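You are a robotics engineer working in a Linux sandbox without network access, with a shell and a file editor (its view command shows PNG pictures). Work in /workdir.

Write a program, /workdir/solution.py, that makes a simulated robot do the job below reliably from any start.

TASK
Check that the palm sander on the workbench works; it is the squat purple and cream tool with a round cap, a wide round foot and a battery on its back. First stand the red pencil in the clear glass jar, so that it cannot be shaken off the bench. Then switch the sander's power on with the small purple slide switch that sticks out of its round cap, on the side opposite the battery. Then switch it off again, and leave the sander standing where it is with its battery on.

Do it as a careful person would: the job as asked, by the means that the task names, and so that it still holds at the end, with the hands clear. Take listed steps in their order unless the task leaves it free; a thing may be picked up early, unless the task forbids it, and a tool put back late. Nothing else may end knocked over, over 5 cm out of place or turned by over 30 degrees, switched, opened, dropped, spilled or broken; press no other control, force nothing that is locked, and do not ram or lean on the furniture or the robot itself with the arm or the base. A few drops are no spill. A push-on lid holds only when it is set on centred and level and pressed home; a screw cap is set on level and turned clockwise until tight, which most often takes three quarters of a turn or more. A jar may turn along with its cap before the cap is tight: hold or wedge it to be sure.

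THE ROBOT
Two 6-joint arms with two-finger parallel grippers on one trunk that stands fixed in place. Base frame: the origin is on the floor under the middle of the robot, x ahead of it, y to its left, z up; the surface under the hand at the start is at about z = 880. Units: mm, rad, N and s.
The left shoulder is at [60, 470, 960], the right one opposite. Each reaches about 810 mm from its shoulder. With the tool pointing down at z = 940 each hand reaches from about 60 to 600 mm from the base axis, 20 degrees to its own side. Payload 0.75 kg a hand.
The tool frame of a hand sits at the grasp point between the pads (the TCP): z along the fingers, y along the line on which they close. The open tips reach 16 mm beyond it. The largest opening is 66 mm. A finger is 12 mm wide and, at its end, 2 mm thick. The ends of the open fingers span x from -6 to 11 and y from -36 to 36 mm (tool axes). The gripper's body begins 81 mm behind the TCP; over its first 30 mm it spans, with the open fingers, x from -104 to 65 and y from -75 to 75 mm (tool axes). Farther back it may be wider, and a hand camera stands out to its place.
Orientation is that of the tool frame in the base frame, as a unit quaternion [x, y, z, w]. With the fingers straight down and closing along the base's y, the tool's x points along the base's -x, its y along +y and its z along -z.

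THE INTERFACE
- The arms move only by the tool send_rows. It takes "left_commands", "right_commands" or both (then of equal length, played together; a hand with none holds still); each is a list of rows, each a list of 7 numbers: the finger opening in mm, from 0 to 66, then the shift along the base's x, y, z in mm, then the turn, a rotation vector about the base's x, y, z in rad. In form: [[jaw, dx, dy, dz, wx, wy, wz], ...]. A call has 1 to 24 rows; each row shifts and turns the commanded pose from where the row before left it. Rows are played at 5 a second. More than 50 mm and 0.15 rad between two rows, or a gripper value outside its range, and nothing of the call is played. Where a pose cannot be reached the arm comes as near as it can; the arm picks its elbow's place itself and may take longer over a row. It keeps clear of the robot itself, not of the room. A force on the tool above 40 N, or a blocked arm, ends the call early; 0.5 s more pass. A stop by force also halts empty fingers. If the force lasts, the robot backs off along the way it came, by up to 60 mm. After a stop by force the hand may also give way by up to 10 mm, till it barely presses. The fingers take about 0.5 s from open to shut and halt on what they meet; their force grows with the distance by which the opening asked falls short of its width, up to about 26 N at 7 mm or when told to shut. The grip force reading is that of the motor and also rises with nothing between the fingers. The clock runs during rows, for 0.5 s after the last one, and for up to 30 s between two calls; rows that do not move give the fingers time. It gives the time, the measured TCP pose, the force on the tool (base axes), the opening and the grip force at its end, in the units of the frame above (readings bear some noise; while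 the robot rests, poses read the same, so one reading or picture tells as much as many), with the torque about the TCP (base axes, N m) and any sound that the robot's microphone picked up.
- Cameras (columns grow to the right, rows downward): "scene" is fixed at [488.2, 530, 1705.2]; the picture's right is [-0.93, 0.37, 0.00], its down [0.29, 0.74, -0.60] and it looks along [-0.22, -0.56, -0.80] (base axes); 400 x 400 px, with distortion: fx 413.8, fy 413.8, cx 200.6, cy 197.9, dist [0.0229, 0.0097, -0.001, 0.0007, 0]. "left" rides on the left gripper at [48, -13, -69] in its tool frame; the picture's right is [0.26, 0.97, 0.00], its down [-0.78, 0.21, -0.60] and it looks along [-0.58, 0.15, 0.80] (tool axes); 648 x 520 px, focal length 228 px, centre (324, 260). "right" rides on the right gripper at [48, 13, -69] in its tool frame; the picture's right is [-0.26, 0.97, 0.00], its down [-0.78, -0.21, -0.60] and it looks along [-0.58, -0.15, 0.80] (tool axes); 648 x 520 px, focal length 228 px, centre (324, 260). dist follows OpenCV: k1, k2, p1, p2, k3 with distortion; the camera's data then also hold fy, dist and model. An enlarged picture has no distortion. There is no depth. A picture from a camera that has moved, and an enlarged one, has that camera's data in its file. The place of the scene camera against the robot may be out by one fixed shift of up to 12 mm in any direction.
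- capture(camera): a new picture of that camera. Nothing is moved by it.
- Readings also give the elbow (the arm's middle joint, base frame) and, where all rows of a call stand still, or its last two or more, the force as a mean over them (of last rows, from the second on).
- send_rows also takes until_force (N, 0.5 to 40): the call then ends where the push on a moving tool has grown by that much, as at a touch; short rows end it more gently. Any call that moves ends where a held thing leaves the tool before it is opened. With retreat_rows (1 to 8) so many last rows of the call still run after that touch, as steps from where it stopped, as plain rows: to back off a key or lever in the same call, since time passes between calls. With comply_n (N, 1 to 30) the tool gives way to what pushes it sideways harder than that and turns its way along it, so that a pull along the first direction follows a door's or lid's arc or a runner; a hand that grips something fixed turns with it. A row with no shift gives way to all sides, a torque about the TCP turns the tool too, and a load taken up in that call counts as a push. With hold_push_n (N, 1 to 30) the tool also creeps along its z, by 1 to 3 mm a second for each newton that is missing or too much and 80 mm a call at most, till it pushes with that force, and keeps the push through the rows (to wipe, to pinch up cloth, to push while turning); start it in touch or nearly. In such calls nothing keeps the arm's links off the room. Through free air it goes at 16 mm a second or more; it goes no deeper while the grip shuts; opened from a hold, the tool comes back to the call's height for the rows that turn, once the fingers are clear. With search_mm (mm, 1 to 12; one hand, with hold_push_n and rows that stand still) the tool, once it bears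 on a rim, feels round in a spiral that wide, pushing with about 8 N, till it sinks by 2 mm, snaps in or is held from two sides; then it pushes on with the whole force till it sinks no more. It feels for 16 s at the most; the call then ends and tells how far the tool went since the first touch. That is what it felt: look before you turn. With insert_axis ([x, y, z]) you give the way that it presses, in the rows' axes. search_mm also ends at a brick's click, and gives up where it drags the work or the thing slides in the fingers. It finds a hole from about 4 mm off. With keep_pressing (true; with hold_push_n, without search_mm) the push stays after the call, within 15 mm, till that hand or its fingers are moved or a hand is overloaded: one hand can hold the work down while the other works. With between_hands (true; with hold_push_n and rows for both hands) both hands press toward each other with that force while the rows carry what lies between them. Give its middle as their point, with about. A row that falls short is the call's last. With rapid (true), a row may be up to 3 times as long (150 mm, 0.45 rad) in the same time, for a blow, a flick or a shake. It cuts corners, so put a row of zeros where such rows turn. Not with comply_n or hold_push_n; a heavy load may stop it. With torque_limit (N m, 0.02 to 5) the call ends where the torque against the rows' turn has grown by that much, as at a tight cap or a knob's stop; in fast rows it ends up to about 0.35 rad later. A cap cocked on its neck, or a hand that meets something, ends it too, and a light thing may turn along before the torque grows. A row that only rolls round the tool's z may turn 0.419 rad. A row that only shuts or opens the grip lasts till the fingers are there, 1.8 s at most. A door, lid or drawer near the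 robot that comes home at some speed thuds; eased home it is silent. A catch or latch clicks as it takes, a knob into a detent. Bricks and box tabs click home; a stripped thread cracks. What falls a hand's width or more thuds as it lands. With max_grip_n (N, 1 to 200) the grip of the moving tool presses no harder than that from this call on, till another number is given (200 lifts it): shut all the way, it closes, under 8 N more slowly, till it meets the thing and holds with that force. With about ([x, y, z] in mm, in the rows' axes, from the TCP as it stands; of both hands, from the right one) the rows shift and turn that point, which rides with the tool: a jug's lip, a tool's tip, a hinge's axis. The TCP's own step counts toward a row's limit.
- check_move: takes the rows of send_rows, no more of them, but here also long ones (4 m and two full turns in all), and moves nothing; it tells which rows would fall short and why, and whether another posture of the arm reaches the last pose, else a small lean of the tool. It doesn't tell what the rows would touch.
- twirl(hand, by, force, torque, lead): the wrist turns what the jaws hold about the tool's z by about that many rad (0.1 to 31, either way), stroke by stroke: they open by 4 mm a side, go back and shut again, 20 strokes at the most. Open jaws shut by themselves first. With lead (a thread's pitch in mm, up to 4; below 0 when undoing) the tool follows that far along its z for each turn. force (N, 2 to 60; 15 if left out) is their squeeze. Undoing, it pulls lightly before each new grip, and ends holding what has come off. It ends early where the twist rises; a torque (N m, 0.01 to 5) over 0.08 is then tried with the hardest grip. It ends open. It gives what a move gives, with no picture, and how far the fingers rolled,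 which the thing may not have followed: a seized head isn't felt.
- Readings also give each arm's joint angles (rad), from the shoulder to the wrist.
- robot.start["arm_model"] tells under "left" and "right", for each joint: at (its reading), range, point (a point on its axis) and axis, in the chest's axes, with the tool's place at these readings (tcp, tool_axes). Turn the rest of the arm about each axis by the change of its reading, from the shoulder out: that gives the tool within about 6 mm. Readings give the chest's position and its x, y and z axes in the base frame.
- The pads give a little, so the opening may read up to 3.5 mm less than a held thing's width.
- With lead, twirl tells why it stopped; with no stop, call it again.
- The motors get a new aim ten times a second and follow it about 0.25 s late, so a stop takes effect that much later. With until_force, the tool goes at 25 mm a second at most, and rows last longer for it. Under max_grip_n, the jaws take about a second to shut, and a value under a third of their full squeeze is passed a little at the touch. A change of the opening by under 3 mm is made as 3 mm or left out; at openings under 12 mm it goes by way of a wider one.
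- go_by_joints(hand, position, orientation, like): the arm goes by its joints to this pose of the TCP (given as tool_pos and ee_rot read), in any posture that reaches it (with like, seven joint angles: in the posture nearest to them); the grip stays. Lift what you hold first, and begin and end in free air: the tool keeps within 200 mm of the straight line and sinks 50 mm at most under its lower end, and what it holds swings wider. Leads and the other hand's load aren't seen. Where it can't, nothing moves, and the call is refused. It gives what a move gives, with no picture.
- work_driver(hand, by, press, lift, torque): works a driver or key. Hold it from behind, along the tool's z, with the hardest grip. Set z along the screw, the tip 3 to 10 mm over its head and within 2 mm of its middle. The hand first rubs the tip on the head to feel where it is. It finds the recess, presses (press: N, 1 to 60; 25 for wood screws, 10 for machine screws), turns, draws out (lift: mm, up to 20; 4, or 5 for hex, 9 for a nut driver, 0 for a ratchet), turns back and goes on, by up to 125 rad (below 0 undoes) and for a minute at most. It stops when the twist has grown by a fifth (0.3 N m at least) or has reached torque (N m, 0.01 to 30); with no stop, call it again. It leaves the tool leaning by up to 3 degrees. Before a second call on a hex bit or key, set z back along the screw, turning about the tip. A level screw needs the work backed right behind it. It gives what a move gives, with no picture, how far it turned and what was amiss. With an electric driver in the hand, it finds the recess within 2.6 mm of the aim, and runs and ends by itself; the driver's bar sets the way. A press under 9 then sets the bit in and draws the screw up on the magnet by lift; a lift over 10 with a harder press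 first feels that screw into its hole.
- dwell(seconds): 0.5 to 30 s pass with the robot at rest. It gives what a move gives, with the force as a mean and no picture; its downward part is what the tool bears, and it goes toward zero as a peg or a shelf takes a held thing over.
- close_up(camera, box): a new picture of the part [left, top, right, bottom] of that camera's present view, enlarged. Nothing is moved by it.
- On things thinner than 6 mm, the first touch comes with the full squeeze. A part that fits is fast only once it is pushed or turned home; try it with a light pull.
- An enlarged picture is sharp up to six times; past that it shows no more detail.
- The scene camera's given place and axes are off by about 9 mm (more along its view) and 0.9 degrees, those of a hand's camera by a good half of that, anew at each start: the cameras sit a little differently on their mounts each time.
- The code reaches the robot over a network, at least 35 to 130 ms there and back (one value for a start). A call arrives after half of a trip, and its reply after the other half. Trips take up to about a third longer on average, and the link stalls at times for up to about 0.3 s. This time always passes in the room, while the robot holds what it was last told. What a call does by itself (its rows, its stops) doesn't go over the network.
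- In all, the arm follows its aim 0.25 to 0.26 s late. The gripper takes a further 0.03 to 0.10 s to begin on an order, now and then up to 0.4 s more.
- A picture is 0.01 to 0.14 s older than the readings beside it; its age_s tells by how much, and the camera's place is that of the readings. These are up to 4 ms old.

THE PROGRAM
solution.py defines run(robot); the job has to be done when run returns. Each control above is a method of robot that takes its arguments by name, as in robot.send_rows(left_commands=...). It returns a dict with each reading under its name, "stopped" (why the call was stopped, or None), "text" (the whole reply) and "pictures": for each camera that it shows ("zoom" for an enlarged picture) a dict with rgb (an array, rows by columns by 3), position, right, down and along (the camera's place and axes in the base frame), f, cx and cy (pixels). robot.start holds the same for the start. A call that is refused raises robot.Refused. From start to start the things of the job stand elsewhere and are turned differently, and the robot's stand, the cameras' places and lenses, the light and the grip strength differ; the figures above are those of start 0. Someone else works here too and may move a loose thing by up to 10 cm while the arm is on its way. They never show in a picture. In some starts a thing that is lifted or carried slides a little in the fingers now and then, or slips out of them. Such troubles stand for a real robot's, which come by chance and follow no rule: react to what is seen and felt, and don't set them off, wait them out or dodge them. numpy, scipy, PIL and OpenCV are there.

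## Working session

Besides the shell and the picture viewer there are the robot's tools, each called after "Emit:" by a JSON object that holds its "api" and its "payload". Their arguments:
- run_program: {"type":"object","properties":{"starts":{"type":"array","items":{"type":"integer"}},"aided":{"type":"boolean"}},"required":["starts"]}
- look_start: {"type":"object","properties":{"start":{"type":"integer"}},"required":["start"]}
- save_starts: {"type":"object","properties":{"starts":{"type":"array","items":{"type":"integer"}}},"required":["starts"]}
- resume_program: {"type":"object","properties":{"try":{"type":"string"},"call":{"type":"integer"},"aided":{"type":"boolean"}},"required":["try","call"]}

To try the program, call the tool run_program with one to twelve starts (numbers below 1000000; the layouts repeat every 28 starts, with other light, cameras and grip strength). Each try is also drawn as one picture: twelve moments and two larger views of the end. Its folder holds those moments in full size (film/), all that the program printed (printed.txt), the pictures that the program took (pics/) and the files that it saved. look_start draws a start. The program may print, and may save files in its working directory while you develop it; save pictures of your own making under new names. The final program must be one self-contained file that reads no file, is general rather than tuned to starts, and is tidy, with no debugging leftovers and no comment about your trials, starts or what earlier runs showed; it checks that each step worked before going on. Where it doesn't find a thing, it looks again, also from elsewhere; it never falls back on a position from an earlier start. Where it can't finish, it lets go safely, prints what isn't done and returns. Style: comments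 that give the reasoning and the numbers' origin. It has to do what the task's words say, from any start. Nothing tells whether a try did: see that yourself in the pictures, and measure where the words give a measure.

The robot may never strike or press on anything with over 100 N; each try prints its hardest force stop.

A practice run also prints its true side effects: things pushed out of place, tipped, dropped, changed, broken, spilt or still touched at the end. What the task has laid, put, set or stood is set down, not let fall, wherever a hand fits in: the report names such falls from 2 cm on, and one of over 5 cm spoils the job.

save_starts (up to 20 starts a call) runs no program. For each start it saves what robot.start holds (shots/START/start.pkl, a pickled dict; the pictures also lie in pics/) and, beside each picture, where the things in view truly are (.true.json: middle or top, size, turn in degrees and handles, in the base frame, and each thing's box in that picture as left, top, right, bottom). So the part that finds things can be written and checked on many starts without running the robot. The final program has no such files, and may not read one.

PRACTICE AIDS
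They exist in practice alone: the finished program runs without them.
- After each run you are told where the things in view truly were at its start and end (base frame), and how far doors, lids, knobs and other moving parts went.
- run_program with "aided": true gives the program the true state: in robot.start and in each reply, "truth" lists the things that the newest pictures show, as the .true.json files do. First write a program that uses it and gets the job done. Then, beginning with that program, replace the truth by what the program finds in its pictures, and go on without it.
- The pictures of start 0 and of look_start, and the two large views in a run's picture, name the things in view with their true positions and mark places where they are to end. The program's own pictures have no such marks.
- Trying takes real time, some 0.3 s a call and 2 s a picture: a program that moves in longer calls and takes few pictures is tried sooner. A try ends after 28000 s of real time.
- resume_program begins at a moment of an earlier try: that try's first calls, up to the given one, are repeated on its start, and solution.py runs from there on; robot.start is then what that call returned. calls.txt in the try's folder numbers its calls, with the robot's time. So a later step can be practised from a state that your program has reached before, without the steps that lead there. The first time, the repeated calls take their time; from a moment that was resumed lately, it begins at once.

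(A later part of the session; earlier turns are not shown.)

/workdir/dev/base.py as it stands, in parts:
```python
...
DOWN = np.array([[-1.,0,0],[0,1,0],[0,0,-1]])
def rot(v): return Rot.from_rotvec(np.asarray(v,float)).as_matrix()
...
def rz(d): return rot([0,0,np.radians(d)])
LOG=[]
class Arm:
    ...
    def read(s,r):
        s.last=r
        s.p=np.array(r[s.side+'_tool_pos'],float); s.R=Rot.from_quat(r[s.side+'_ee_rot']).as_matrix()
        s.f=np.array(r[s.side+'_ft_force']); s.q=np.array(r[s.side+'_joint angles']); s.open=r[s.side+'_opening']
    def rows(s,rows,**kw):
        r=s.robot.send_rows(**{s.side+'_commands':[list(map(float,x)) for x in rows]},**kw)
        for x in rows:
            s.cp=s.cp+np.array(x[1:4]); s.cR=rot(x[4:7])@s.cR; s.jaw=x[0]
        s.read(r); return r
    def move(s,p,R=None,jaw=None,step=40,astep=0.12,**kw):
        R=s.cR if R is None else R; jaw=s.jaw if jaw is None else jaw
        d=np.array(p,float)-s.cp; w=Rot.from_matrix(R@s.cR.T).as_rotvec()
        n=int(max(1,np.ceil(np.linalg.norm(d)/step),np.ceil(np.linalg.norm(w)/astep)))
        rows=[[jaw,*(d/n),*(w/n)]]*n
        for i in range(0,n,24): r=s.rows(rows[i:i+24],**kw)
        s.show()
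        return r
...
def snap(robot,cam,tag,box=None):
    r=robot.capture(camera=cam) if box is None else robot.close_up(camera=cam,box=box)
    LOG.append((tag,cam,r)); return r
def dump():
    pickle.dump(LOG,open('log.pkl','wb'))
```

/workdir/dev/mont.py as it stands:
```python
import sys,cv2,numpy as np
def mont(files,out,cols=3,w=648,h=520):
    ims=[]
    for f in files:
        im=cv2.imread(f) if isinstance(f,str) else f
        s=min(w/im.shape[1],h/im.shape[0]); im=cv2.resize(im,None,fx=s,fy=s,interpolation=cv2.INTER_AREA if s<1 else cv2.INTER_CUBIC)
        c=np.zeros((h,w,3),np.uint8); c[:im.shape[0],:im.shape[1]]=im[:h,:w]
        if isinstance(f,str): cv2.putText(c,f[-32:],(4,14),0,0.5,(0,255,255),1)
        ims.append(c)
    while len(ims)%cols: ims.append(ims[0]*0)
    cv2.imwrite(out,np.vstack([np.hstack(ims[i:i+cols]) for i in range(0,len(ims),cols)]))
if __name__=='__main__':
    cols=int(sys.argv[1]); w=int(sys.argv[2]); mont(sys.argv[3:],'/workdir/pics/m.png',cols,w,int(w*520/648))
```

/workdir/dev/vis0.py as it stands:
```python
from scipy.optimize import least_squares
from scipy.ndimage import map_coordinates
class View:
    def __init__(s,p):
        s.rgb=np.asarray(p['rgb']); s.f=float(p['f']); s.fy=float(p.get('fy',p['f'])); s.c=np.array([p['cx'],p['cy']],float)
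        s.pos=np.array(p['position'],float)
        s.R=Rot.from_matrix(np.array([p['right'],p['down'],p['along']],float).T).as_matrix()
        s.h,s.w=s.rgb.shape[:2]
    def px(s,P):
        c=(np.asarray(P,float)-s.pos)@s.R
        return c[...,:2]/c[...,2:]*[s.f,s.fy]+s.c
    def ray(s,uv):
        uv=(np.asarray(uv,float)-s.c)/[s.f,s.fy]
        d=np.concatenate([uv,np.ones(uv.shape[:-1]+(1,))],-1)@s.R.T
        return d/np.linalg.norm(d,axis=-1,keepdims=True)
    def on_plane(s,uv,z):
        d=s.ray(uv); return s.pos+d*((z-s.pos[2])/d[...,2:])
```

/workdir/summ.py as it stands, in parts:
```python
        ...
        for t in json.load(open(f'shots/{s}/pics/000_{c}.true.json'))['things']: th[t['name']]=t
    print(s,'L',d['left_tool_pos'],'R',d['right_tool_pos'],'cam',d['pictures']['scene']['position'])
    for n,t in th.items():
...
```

View /workdir/pics/m.png

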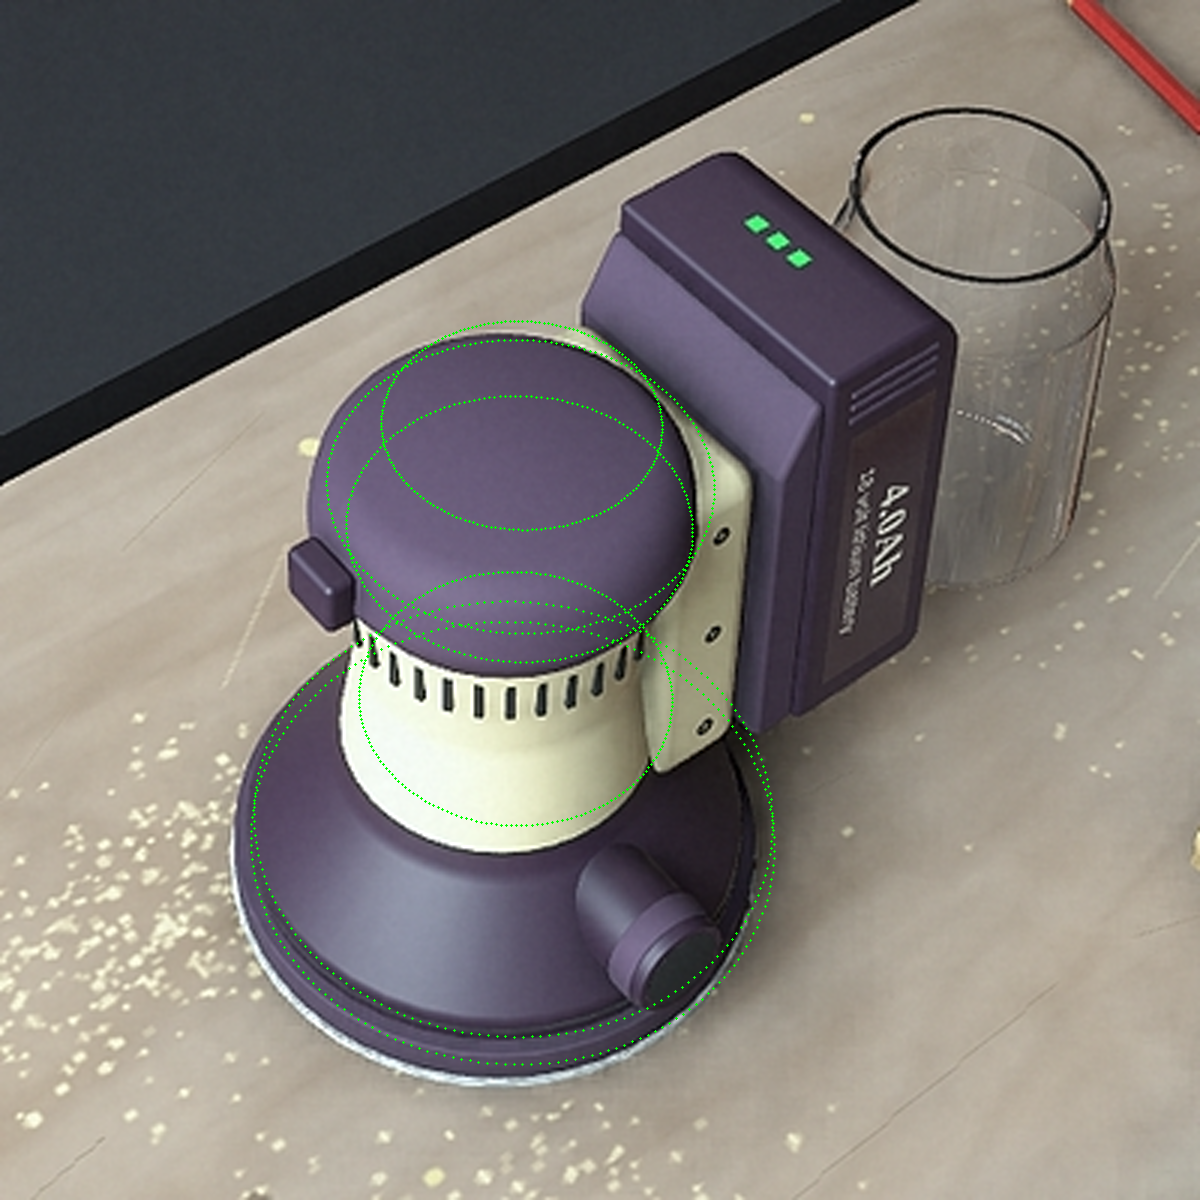

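```bash
cd /workdir/dev && cat > fit_sander.py <<'E'
exec(open('base.py').read()); exec(open('vis0.py').read())
from mont import mont
PH=np.linspace(0,2*np.pi,96,endpoint=False)
def rings(prof): return np.concatenate([np.c_[r*np.cos(PH),r*np.sin(PH),z+0*PH] for r,z in prof])
def box(lo,hi,rad=2.0):
    lo=np.array(lo)+rad; hi=np.array(hi)-rad
    d=np.array([[i,j,k] for i in(-1,0,1) for j in(-1,0,1) for k in(-1,0,1) if (i,j,k)!=(0,0,0)],float); d/=np.linalg.norm(d,axis=1)[:,None]
    C=np.array([[x,y,z] for x in(lo[0],hi[0]) for y in(lo[1],hi[1]) for z in(lo[2],hi[2])])
    return (C[:,None]+rad*d[None]).reshape(-1,3)
names=dict(padz=9,skr=60,skz=16,topr=38,topz=47,cr0=35.5,cz0=49,crm=33,czm=72,cr1=37,cz1=107,kr0=38,kr1=41.3,kr2=42,kr3=40,kr4=34,kz4=136.5,kz5=140.5,sx=49,sy0=-12.5,sy1=3.5,sz0=115,sz1=129)
def model(m):
    return [('foot',1,rings([(61.5,1.6),(61.5,m['padz']),(m['skr'],m['skz']),(m['topr'],m['topz']),(m['cr0'],m['cz0'])])),
            ('cream',2,rings([(m['cr0'],m['cz0']),(m['crm'],m['czm'])])),
            ('cream2',2,rings([(m['crm'],m['czm']),(m['cr1'],m['cz1'])])),
            ('cap',1,rings([(m['kr0'],m['cz1']),(m['kr1'],115),(m['kr2'],122),(m['kr3'],130),(m['kr4'],m['kz4']),(20,m['kz5']),(0.1,142)])),
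            ('switch',1,box([39,m['sy0'],m['sz0']],[m['sx'],m['sy1'],m['sz1']]))]
def place(pose,P): return P@rot(pose[3:]).T@rz(-90).T+pose[:3]
def purple(rgb):
    a=cv2.GaussianBlur(rgb.astype(np.float32),(0,0),1)+8
    return np.log(a[...,2]/a[...,1])+0.5*np.log(a[...,0]/a[...,1])
def samples(v,pose,parts,step=5):
    lab=np.zeros((v.h,v.w),np.uint8); cls=[0]; hulls=[]
    for k,(n,c,P) in enumerate(parts):
        uv=v.px(place(pose,P)); idx=cv2.convexHull(uv.astype(np.float32),returnPoints=False)[:,0]
        cv2.fillConvexPoly(lab,np.round(uv[idx]*16).astype(np.int32),k+1,shift=4); cls.append(c); hulls.append((idx,uv[idx]))
    cls=np.array(cls); out=[]
    for k,(idx,h) in enumerate(hulls):
        e=np.roll(h,-1,0)-h; l=np.linalg.norm(e,axis=1); cum=np.r_[0,np.cumsum(l)]
        s=np.arange(0,cum[-1],step if parts[k][0]!='switch' else 2); i=np.searchsorted(cum,s,'right')-1; t=(s-cum[i])/l[i]
        p=h[i]+e[i]*t[:,None]; n=np.c_[e[i,1],-e[i,0]]/l[i,None]; n*=np.sign(np.sum(n*(p-h.mean(0)),1))[:,None]
        ok=(p[:,0]>6)&(p[:,0]<v.w-7)&(p[:,1]>6)&(p[:,1]<v.h-7)
        i,t,p,n=i[ok],t[ok],p[ok],n[ok]
        g=lambda q: lab[np.round(q[:,1]).astype(int),np.round(q[:,0]).astype(int)]
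        a,b=g(p-3*n),g(p+3*n)
        ok=(a==k+1)&(b<k+1)&((cls[a]==1)!=(cls[b]==1))
        sg=1 if parts[k][1]==1 else -1
        out.append((k,idx[i][ok],np.roll(idx,-1)[i][ok],t[ok],p[ok],sg*n[ok]))
    return out
def measure(v,S,rng):
    if not hasattr(v,'G'): v.G=cv2.GaussianBlur(v.rgb[...,1].astype(np.float32),(0,0),0.8); v.P=purple(v.rgb)
    out=[]
    for k,i0,i1,t,p,n in S:
        s=np.arange(-rng-5,rng+5.01,0.5); q=p[:,None]+s[None,:,None]*n[:,None]
        G=map_coordinates(v.G,[q[...,1],q[...,0]],order=1,mode='nearest'); Pu=map_coordinates(v.P,[q[...,1],q[...,0]],order=1,mode='nearest')
        d=G[:,11:-9]-G[:,9:-11]; c=s[10:-10]
        sc=d*np.clip((Pu[:,2:-18]-Pu[:,18:-2]-0.05)/0.1,0,1)*(Pu[:,2:-18]>0.12)*np.exp(-0.5*(c/rng)**2)
        j=np.clip(sc.argmax(1),1,len(c)-2); r=np.arange(len(j)); ok=sc[r,j]>6
        a,b,cc=d[r,j-1],d[r,j],d[r,j+1]; off=c[j]+0.5*np.clip(0.5*(a-cc)/np.minimum(a-2*b+cc,-1e-6),-1,1)
        out.append((k,i0[ok],i1[ok],t[ok],(p+off[:,None]*n)[ok],n[ok]))
    return out
def resid(v,pose,parts,M):
    r=[]
    for k,i0,i1,t,p,n in M:
        P=parts[k][2]; a=v.px(place(pose,P[i0])); b=v.px(place(pose,P[i1]))
        r.append(np.sum((a+(b-a)*t[:,None]-p)*n,1))
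    return np.concatenate(r)
def draw(v,pose,parts,M=None):
    im=cv2.resize(v.rgb,None,fx=2,fy=2,interpolation=cv2.INTER_CUBIC)[...,::-1].copy()
    for k,i0,i1,t,p,n in samples(v,pose,parts,3):
        for u in p: cv2.circle(im,tuple(((u+.25)*2).astype(int)),1,(0,255,0),-1)
    if M:
        for k,i0,i1,t,p,n in M:
            for u in p: cv2.circle(im,tuple(((u+.25)*2).astype(int)),1,(0,0,255),-1)
    return im
if __name__=='__main__':
    V=[]
    for run in ['004','005']:
        for tag,k,r in pickle.load(open(f'../runs/{run}_start2/log.pkl','rb')):
            if k in('right','scene') and 'zoom' in r['pictures'] and tag!='sz': V.append(View(r['pictures']['zoom']))
    m=dict(names); poses=[np.array([400,-80,880,0,0,0.]) for v in V]
    parts=model(m)
    for i,v in enumerate(V):
        for rng in [40,40,30,30,20,20,12,8,5]:
            M=measure(v,samples(v,poses[i],parts),rng)
            p0=np.array([400,-80,880,0,0,0.])
            poses[i]=least_squares(lambda x:np.r_[resid(v,x,parts,M),(x-p0)*np.array([.1,.1,.1,30,30,30])*(1+rng/4)],poses[i],loss='cauchy',f_scale=rng/4,x_scale=[1,1,1,.01,.01,.01]).x
        print(i,poses[i][:3],np.degrees(poses[i][3:]),np.median(np.abs(resid(v,poses[i],parts,M))))
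    keys=list(m); m0=np.array([m[k] for k in keys],float)
    for rng in [6,5,4,3]:
        Ms=[measure(v,samples(v,p,parts),rng) for v,p in zip(V,poses)]
        def f(x):
            pp=model(dict(zip(keys,x[:len(keys)]))); X=x[len(keys):].reshape(-1,6)
            return np.concatenate([resid(v,p,pp,M) for v,p,M in zip(V,X,Ms)]+[(x[:len(keys)]-m0)*0.3,X[:,5]*30,(X[0,3:])*1000])
        x=np.r_[[m[k] for k in keys],np.ravel(poses)]
        s=least_squares(f,x,loss='soft_l1',f_scale=0.5,x_scale=np.r_[np.ones(len(keys)),np.tile([1,1,1,.01,.01,.01],len(V))],max_nfev=15)
        m=dict(zip(keys,s.x)); poses=list(s.x[len(keys):].reshape(-1,6)); parts=model(m)
        print({k:round(float(a),1) for k,a in m.items()},np.median(np.abs(s.fun)))
    for i,v in enumerate(V):
        Rs=rot(poses[i][3:]); Rw=rz(-90)@Rs@rz(90)
        cam=np.array([400,-80,880])+Rw.T@(v.pos-poses[i][:3])
        print(i,'cam true-read',cam-v.pos,'rot err',np.degrees(Rot.from_matrix(Rw.T).as_rotvec()))
    pickle.dump((m,poses),open('sander_fit.pkl','wb'))
    mont([draw(v,p,parts,M) for v,p,M in zip(V,poses,Ms)],'../pics/m.png',4,500,400)
    mont([draw(V[i],poses[i],parts,Ms[i]) for i in (2,5,6,9)],'../pics/m2.png',2,1000,800)
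E
time python3 fit_sander.py
```

```text
0 [402.41 -87.41 880.33] [ 0.64 -0.7   1.86] 0.4594288983744165
1 [394.75 -85.06 879.6 ] [-0.77 -1.69  1.45] 0.6841737917738572
2 [394.79 -86.73 881.07] [-0.73 -1.69  1.26] 0.6445639083638496
3 [396.28 -86.12 882.26] [-0.66 -1.74  1.2 ] 0.48993789557449063
4 [392.55 -86.36 878.04] [-0.58 -1.67  2.2 ] 0.9561822049572429
5 [393.27 -85.9  879.05] [-0.77 -1.68 13.51] 1.1170796237030403
6 [392.12 -87.59 878.96] [ 0.14 -2.43  0.21] 0.49490626508758767
7 [393.88 -85.27 877.97] [-1.58 -2.58  0.73] 0.494151985498792
8 [403.85 -81.74 884.23] [ 0.5  -1.17 -7.76] 0.7103382190247027
9 [402.33 -81.66 880.98] [-0.48 -1.1   0.05] 0.5205635408440124
{'padz': 8.4, 'skr': 60.6, 'skz': 11.6, 'topr': 36.1, 'topz': 45.7, 'cr0': 36.1, 'cz0': 47.3, 'crm': 33.5, 'czm': 71.8, 'cr1': 37.3, 'cz1': 106.4, 'kr0': 36.3, 'kr1': 41.8, 'kr2': 42.3, 'kr3': 40.3, 'kr4': 35.6, 'kz4': 135.5, 'kz5': 140.1, 'sx': 48.9, 'sy0': -12.2, 'sy1': 3.6, 'sz0': 114.4, 'sz1': 128.5} 0.26185943752355034
{'padz': 8.7, 'skr': 60.7, 'skz': 11.1, 'topr': 38.0, 'topz': 47.0, 'cr0': 36.1, 'cz0': 47.2, 'crm': 33.6, 'czm': 68.5, 'cr1': 37.9, 'cz1': 105.8, 'kr0': 35.8, 'kr1': 41.9, 'kr2': 42.3, 'kr3': 40.4, 'kr4': 36.1, 'kz4': 134.9, 'kz5': 139.7, 'sx': 49.1, 'sy0': -12.3, 'sy1': 3.6, 'sz0': 114.2, 'sz1': 127.9} 0.21707440743121223
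{'padz': 8.8, 'skr': 60.4, 'skz': 11.6, 'topr': 37.1, 'topz': 46.4, 'cr0': 36.1, 'cz0': 47.2, 'crm': 33.8, 'czm': 67.6, 'cr1': 37.0, 'cz1': 105.9, 'kr0': 35.8, 'kr1': 41.8, 'kr2': 42.3, 'kr3': 40.4, 'kr4': 36.5, 'kz4': 134.7, 'kz5': 139.6, 'sx': 49.1, 'sy0': -12.2, 'sy1': 3.7, 'sz0': 114.3, 'sz1': 128.2} 0.2148484034377856
{'padz': 9.0, 'skr': 59.2, 'skz': 14.1, 'topr': 35.6, 'topz': 45.8, 'cr0': 36.1, 'cz0': 47.3, 'crm': 34.1, 'czm': 63.5, 'cr1': 35.5, 'cz1': 105.9, 'kr0': 35.8, 'kr1': 41.8, 'kr2': 42.3, 'kr3': 40.4, 'kr4': 36.6, 'kz4': 134.6, 'kz5': 139.7, 'sx': 49.1, 'sy0': -12.3, 'sy1': 3.6, 'sz0': 114.3, 'sz1': 127.9} 0.21202245331368413
0 cam true-read [-1.47  2.65 -1.95] rot err [ 0.37  0.   -0.  ]
1 cam true-read [-0.62 -2.4  -4.32] rot err [ 2.03 -0.87 -1.09]
2 cam true-read [-0.47 -2.6  -3.91] rot err [ 1.97 -0.83 -0.98]
3 cam true-read [-0.51 -2.84 -3.87] rot err [ 2.12 -0.73 -0.91]
4 cam true-read [ 0.05 -0.94 -3.67] rot err [ 1.9  -0.76 -1.55]
5 cam true-read [-26.62   3.    -4.28] rot err [  2.07  -0.85 -11.51]
6 cam true-read [ 8.61 -0.04 -4.54] rot err [ 1.66 -0.31  0.24]
7 cam true-read [-5.28  4.67 -2.59] rot err [ 2.01 -0.17 -3.3 ]
8 cam true-read [-0.5  -7.44 -2.67] rot err [1.07 0.83 1.76]
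9 cam true-read [-6.47 -2.33 -1.97] rot err [ 1.15 -0.71 -0.77]
real	0m25.649s
user	0m26.943s
sys	0m0.387s
```

View /workdir/pics/m2.png

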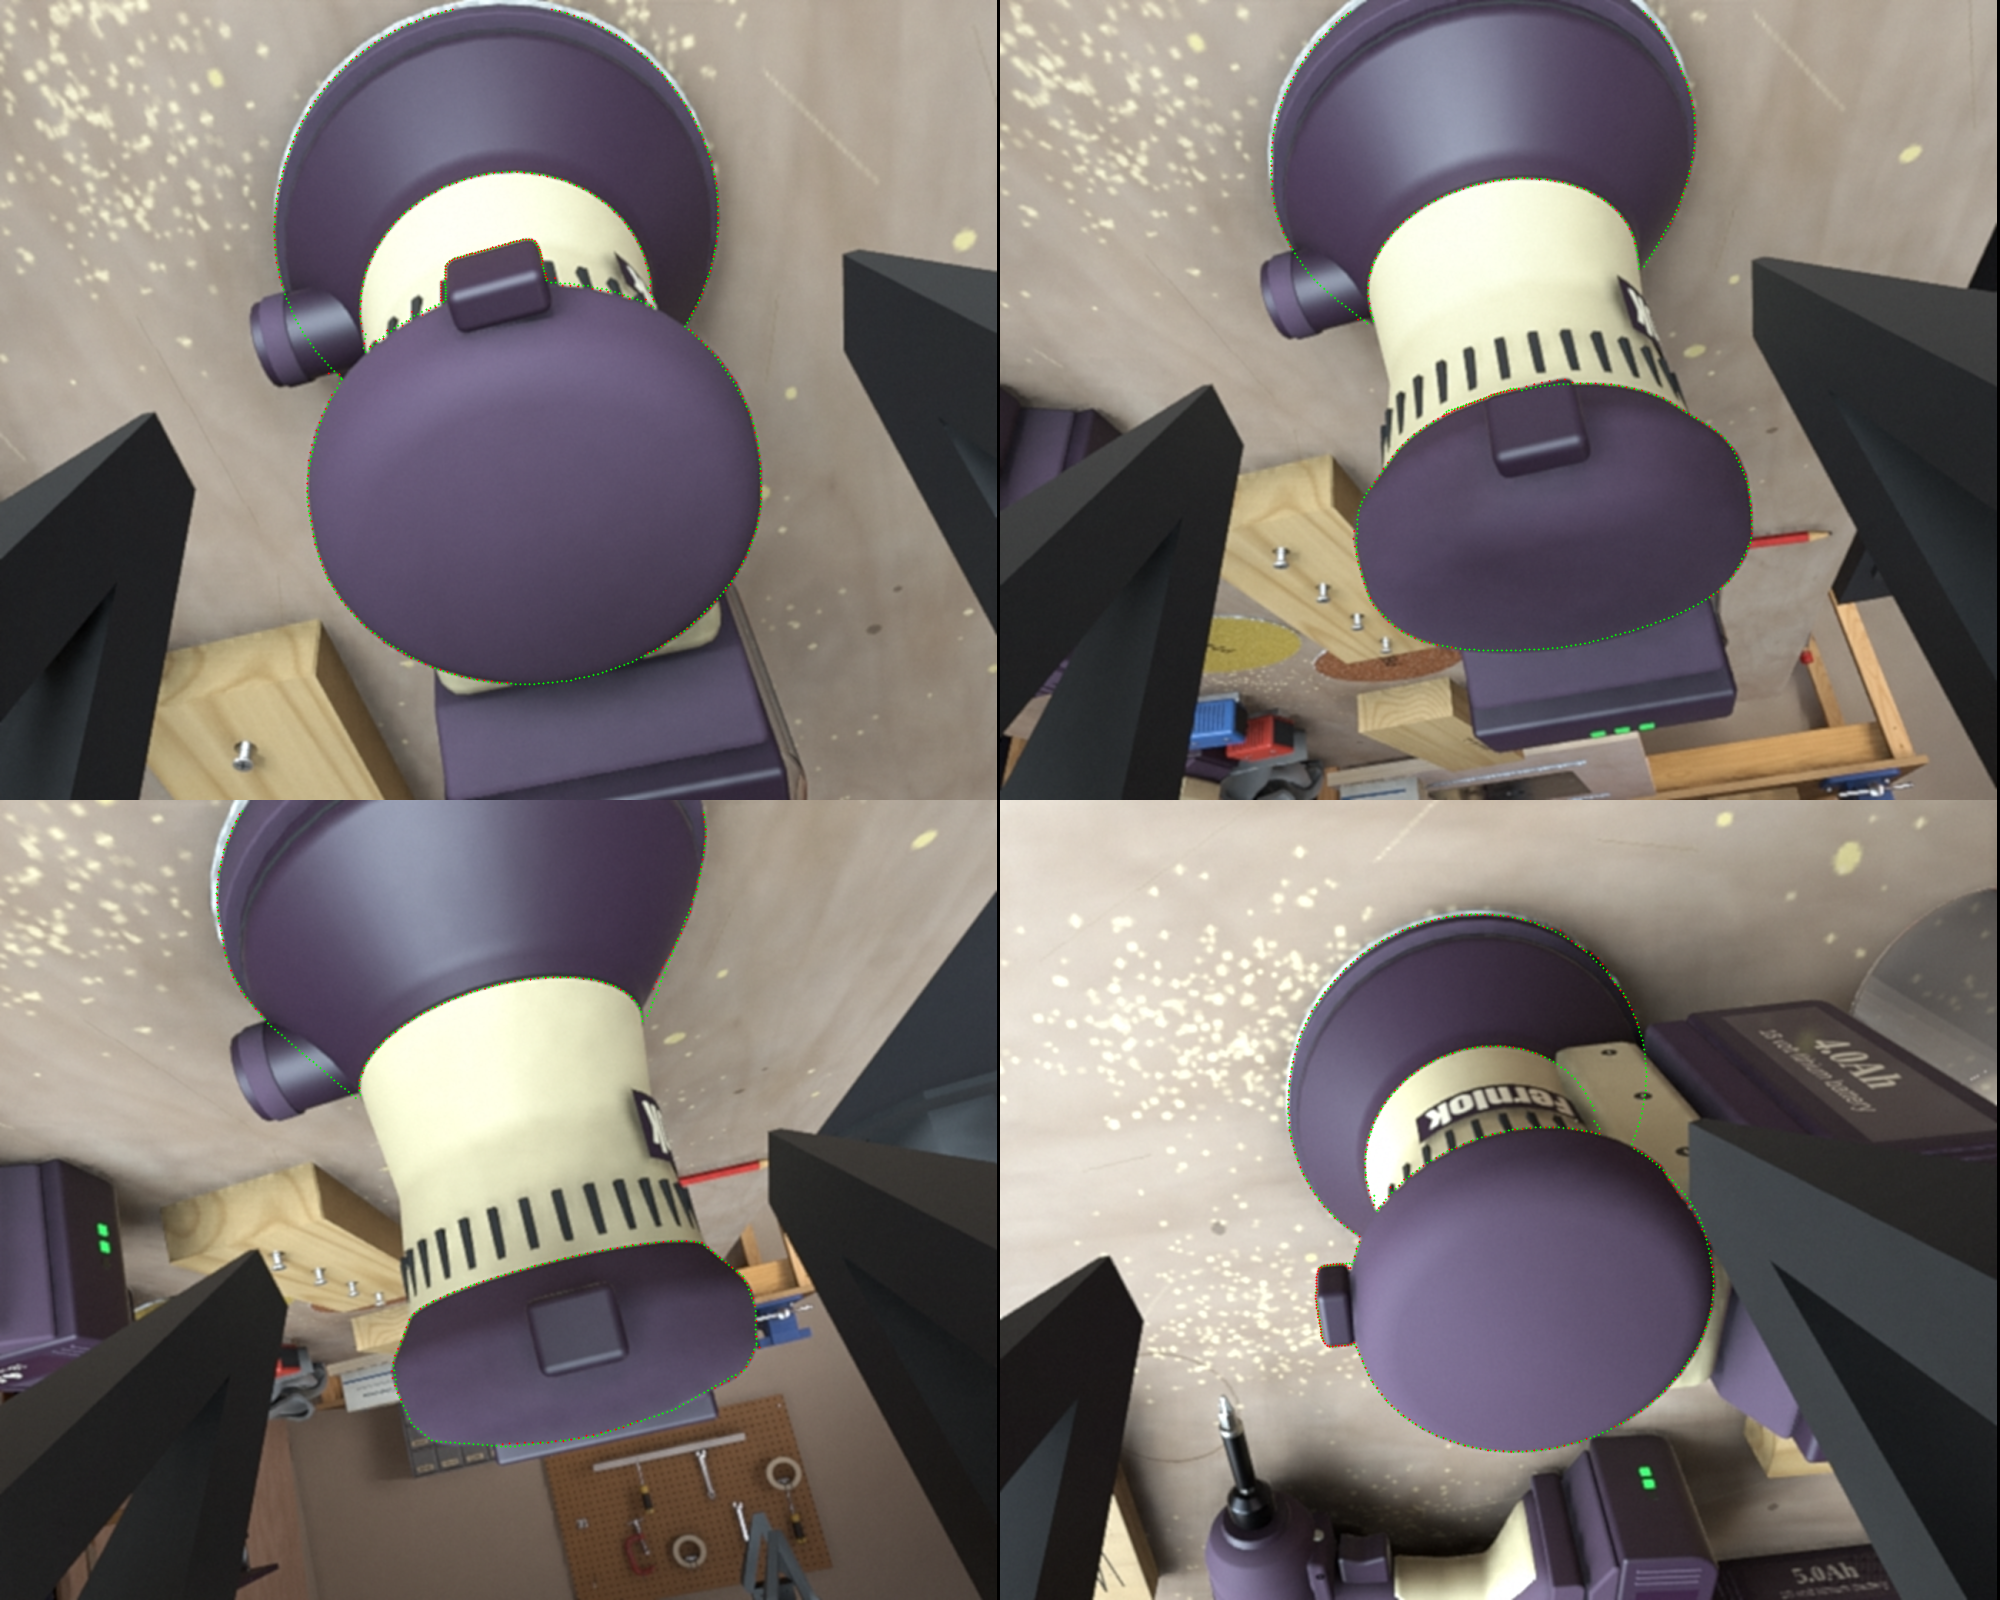

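```bash
cd /workdir/dev && cat > e3.py <<'E'
def run(robot):
    L=Arm(robot,'left'); R=Arm(robot,'right')
    LOG.append(('start',None,robot.start))
    sc=View(robot.start['pictures']['scene'])
    def lg(tag): LOG.append((tag,'move',dict(L.last,cp=L.cp.copy(),cR=L.cR.copy())))
    def zoom(tag,P,half):
        u=sc.px(P); h=half*sc.f/np.linalg.norm(P-sc.pos)
        snap(robot,'scene',tag,[int(max(0,u[0]-h)),int(max(0,u[1]-h)),int(min(400,u[0]+h)),int(min(400,u[1]+h))])
    R.move([330,-330,1100])
    for j in (66,50,35,20,8):
        R.rows([[j,0,0,0,0,0,0]]*3); LOG.append(('jr','move',R.last)); snap(robot,'right','jr%d'%j,[220,160,460,352])
    P=np.array([420,150,1120.])
    d=P-sc.pos; d/=np.linalg.norm(d)
    # tool z perpendicular to the line of sight
    z=np.array([0,0,-1.]); z-=d*(z@d); z/=np.linalg.norm(z)
    for k,a in enumerate((0,45,90,135,180,-90)):
        x=rot(z*np.radians(a))@d; Rm=np.c_[x,np.cross(z,x),z]
        if a==-90:
            x=rot(z*np.radians(45))@d; L.move(P,np.c_[x,np.cross(z,x),z])
        L.move(P,Rm); L.rows([[66,0,0,0,0,0,0]]); lg('g'); zoom('g%d'%a,L.p-L.R[:,2]*90,140); zoom('t%d'%a,L.p-L.R[:,2]*20,60)
    L.move([380,380,1100],DOWN)
    for j in (66,50,35,20,8):
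        L.rows([[j,0,0,0,0,0,0]]*3); LOG.append(('jl','move',L.last)); snap(robot,'left','jl%d'%j,[190,160,430,352])
    dump()
E
cat base.py vis0.py e3.py > ../solution.py
```

```text
(no output)
```

Emit:
{"api": "run_program", "payload": {"starts": [12], "aided": true}}

```text
start 12: the program ran to its end; ended at 44 s after 47 calls; force stops 0; side effects: none; picture: runs/006_start12/film.png
truly, at the start (base frame, mm): pencil middle [321.0, 253.0, 884.0], turned -54.0 degrees; glass brush jar middle [395.0, 90.0, 934.0], turned -18.0 degrees; sander switch middle [396.0, -125.0, 1002.0], slid to 0.0 (shut 0.0, open 9.0); four amp hour battery middle [400.0, -5.0, 972.0], turned -90.0 degrees; palm sander middle [402.0, -80.0, 951.0], turned -90.0 degrees; medium sanding disc middle [400.0, -80.0, 881.0], turned -90.0 degrees; third cleat screw middle [542.0, 134.0, 909.0], slid to 8.0 (shut 0.0, open 8.0); fourth cleat screw middle [542.0, 82.0, 909.0], slid to 8.0 (shut 0.0, open 8.0); second cleat screw middle [542.0, 186.0, 909.0], slid to 8.0 (shut 0.0, open 8.0); purple driver bit middle [555.0, -184.0, 909.0], turned to -0.0 degrees (shut 0.0, open 360.0); pine cleat middle [542.0, 160.0, 894.0], turned -90.0 degrees; first cleat screw middle [542.0, 238.0, 909.0], slid to 8.0 (shut 0.0, open 8.0); purple driver trigger middle [611.0, -136.0, 911.0], slid to -0.0 (shut 0.0, open 8.0); four amp hour battery middle [629.0, -12.0, 917.0], turned -90.0 degrees; impact driver middle [636.0, -126.0, 915.0], turned -90.0 degrees
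truly, at the end (base frame, mm): pencil middle [321.0, 253.0, 884.0], turned -54.0 degrees; glass brush jar middle [395.0, 90.0, 934.0], turned -18.0 degrees; sander switch middle [396.0, -125.0, 1002.0], slid to 0.0 (shut 0.0, open 9.0); first cleat screw middle [542.0, 238.0, 909.0], slid to 8.0 (shut 0.0, open 8.0); coarse sanding disc middle [580.0, 365.0, 881.0], turned -95.0 degrees; palm sander middle [402.0, -80.0, 951.0], turned -90.0 degrees; second cleat screw middle [542.0, 186.0, 909.0], slid to 8.0 (shut 0.0, open 8.0); pencilled plywood panel middle [580.0, -350.0, 889.0], turned -92.0 degrees; purple driver bit middle [555.0, -184.0, 909.0], turned to -0.0 degrees (shut 0.0, open 360.0); medium sanding disc middle [400.0, -80.0, 881.0], turned -90.0 degrees; pine cleat middle [542.0, 160.0, 894.0], turned -90.0 degrees; third cleat screw middle [542.0, 134.0, 909.0], slid to 8.0 (shut 0.0, open 8.0); thick pine board middle [590.0, 590.0, 897.0], turned -87.0 degrees; four amp hour battery middle [400.0, -5.0, 972.0], turned -90.0 degrees; left workbench drawer middle [454.0, 354.0, 737.0], slid to 0.0 (shut 0.0, open 380.0); fourth cleat screw middle [542.0, 82.0, 909.0], slid to 8.0 (shut 0.0, open 8.0)
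truly, parts that move: sander switch slides from 0 (shut) to 9 (open) mm: 0 at the start, 0 to 0 on the way, 0 at the end; third cleat screw slides from 0 (shut) to 8 (open) mm: 8 at the start, 8 to 8 on the way, 8 at the end; fourth cleat screw slides from 0 (shut) to 8 (open) mm: 8 at the start, 8 to 8 on the way, 8 at the end; second cleat screw slides from 0 (shut) to 8 (open) mm: 8 at the start, 8 to 8 on the way, 8 at the end; purple driver bit turns from 0 (shut) to 360 (open) degrees: -0 at the start, -0 to -0 on the way, -0 at the end; first cleat screw slides from 0 (shut) to 8 (open) mm: 8 at the start, 8 to 8 on the way, 8 at the end; purple driver trigger slides from 0 (shut) to 8 (open) mm: -0 at the start, -0 to -0 on the way, -0 at the end; right workbench drawer slides from 0 (shut) to 380 (open) mm: 0 at the start, 0 to 0 on the way, 0 at the end
 right t 2.0 cmd [ 330. -330. 1100.] read [ 330.4 -332.  1101.2] err [ 0.4 -2.   1.2] rerr [ 0.11  1.03 -0.  ] F [13.3  6.7  7.5] open 66.0 stop None
 left t 11.1 cmd [ 420.  150. 1120.] read [ 419.3  146.1 1108.8] err [ -0.7  -3.9 -11.2] rerr [ 0.68  1.57 -0.64] F [  8.9 -13.3   4.5] open 66.0 stop None
 left t 14.0 cmd [ 420.  150. 1120.] read [ 419.7  148.8 1108. ] err [ -0.3  -1.2 -12. ] rerr [ 0.88  1.8  -0.78] F [ 2.8 -6.2 -0.8] open 66.0 stop None
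 left t 16.9 cmd [ 420.  150. 1120.] read [ 418.7  150.4 1112.1] err [-1.3  0.4 -7.9] rerr [ 0.97  2.34 -0.46] F [-1.1  1.3 -4.8] open 66.0 stop None
 left t 19.9 cmd [ 420.  150. 1120.] read [ 419.   152.8 1116.8] err [-1.   2.8 -3.2] rerr [1.06 2.26 0.63] F [-3.8  5.  -4.6] open 66.0 stop None
 left t 22.8 cmd [ 420.  150. 1120.] read [ 418.6  152.4 1119.2] err [-1.4  2.4 -0.8] rerr [1.51 1.3  0.95] F [-3.6  5.7 -4.2] open 66.0 stop None
 left t 28.4 cmd [ 420.  150. 1120.] read [ 420.1  149.9 1114.1] err [ 0.1 -0.1 -5.9] rerr [ 1.12  1.55 -1.  ] F [ 6.9 -8.6  5.1] open 66.0 stop None
 left t 32.9 cmd [ 420.  150. 1120.] read [ 420.1  151.7 1112.1] err [ 0.1  1.7 -7.9] rerr [ 2.14  0.27 -0.01] F [ 1.6 -0.5 -3.2] open 66.0 stop None
 left t 37.1 cmd [ 380.  380. 1100.] read [ 375.8  381.6 1103.5] err [-4.2  1.6  3.5] rerr [-1.15 -0.    0.11] F [-12.    1.5 -10.2] open 66.0 stop None
```

```bash
cd /workdir/dev; cat > a3.py <<'E'
exec(open('base.py').read()); exec(open('vis0.py').read())
from mont import mont
log=pickle.load(open('../runs/006_start12/log.pkl','rb'))
ims=[];im2=[];im3=[]
for tag,k,r in log:
    if k=='move': last=r
    if k=='scene':
        v=View(r['pictures']['zoom']); p=np.array(last['left_tool_pos']); R=Rot.from_quat(last['left_ee_rot']).as_matrix()
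        im=(255*(v.rgb/255.)**0.55).astype(np.uint8); im=cv2.resize(im,None,fx=1.6,fy=1.6,interpolation=cv2.INTER_CUBIC)[...,::-1].copy()
        ax=0 if abs(R[:,0]@v.R[:,2])<0.5 else 1
        st=20 if tag[0]=='g' else 10
        for a in np.arange(-6,7)*st:
            for z in np.arange(-12,3)*st:
                u=v.px(p+R[:,ax]*a+R[:,2]*z); cv2.circle(im,tuple((u*1.6).astype(int)),3 if a==0 and z==0 else 1,(0,0,255) if a>0 else (0,255,0),-1)
        cv2.putText(im,tag+' '+'xy'[ax],(5,20),0,.7,(0,255,255),2)
        (ims if tag[0]=='g' else im2).append(im)
    if k in('left','right'): im3.append((255*(r['pictures']['zoom']['rgb'][...,::-1]/255.)**0.7).astype(np.uint8))
mont(ims,'../pics/m.png',3,640,640); mont(im2,'../pics/m2.png',3,640,640); mont([im3[i] for i in (0,2,3,5,7,8)],'../pics/m3.png',3)
E
python3 a3.py
```

```text
(no output)
```

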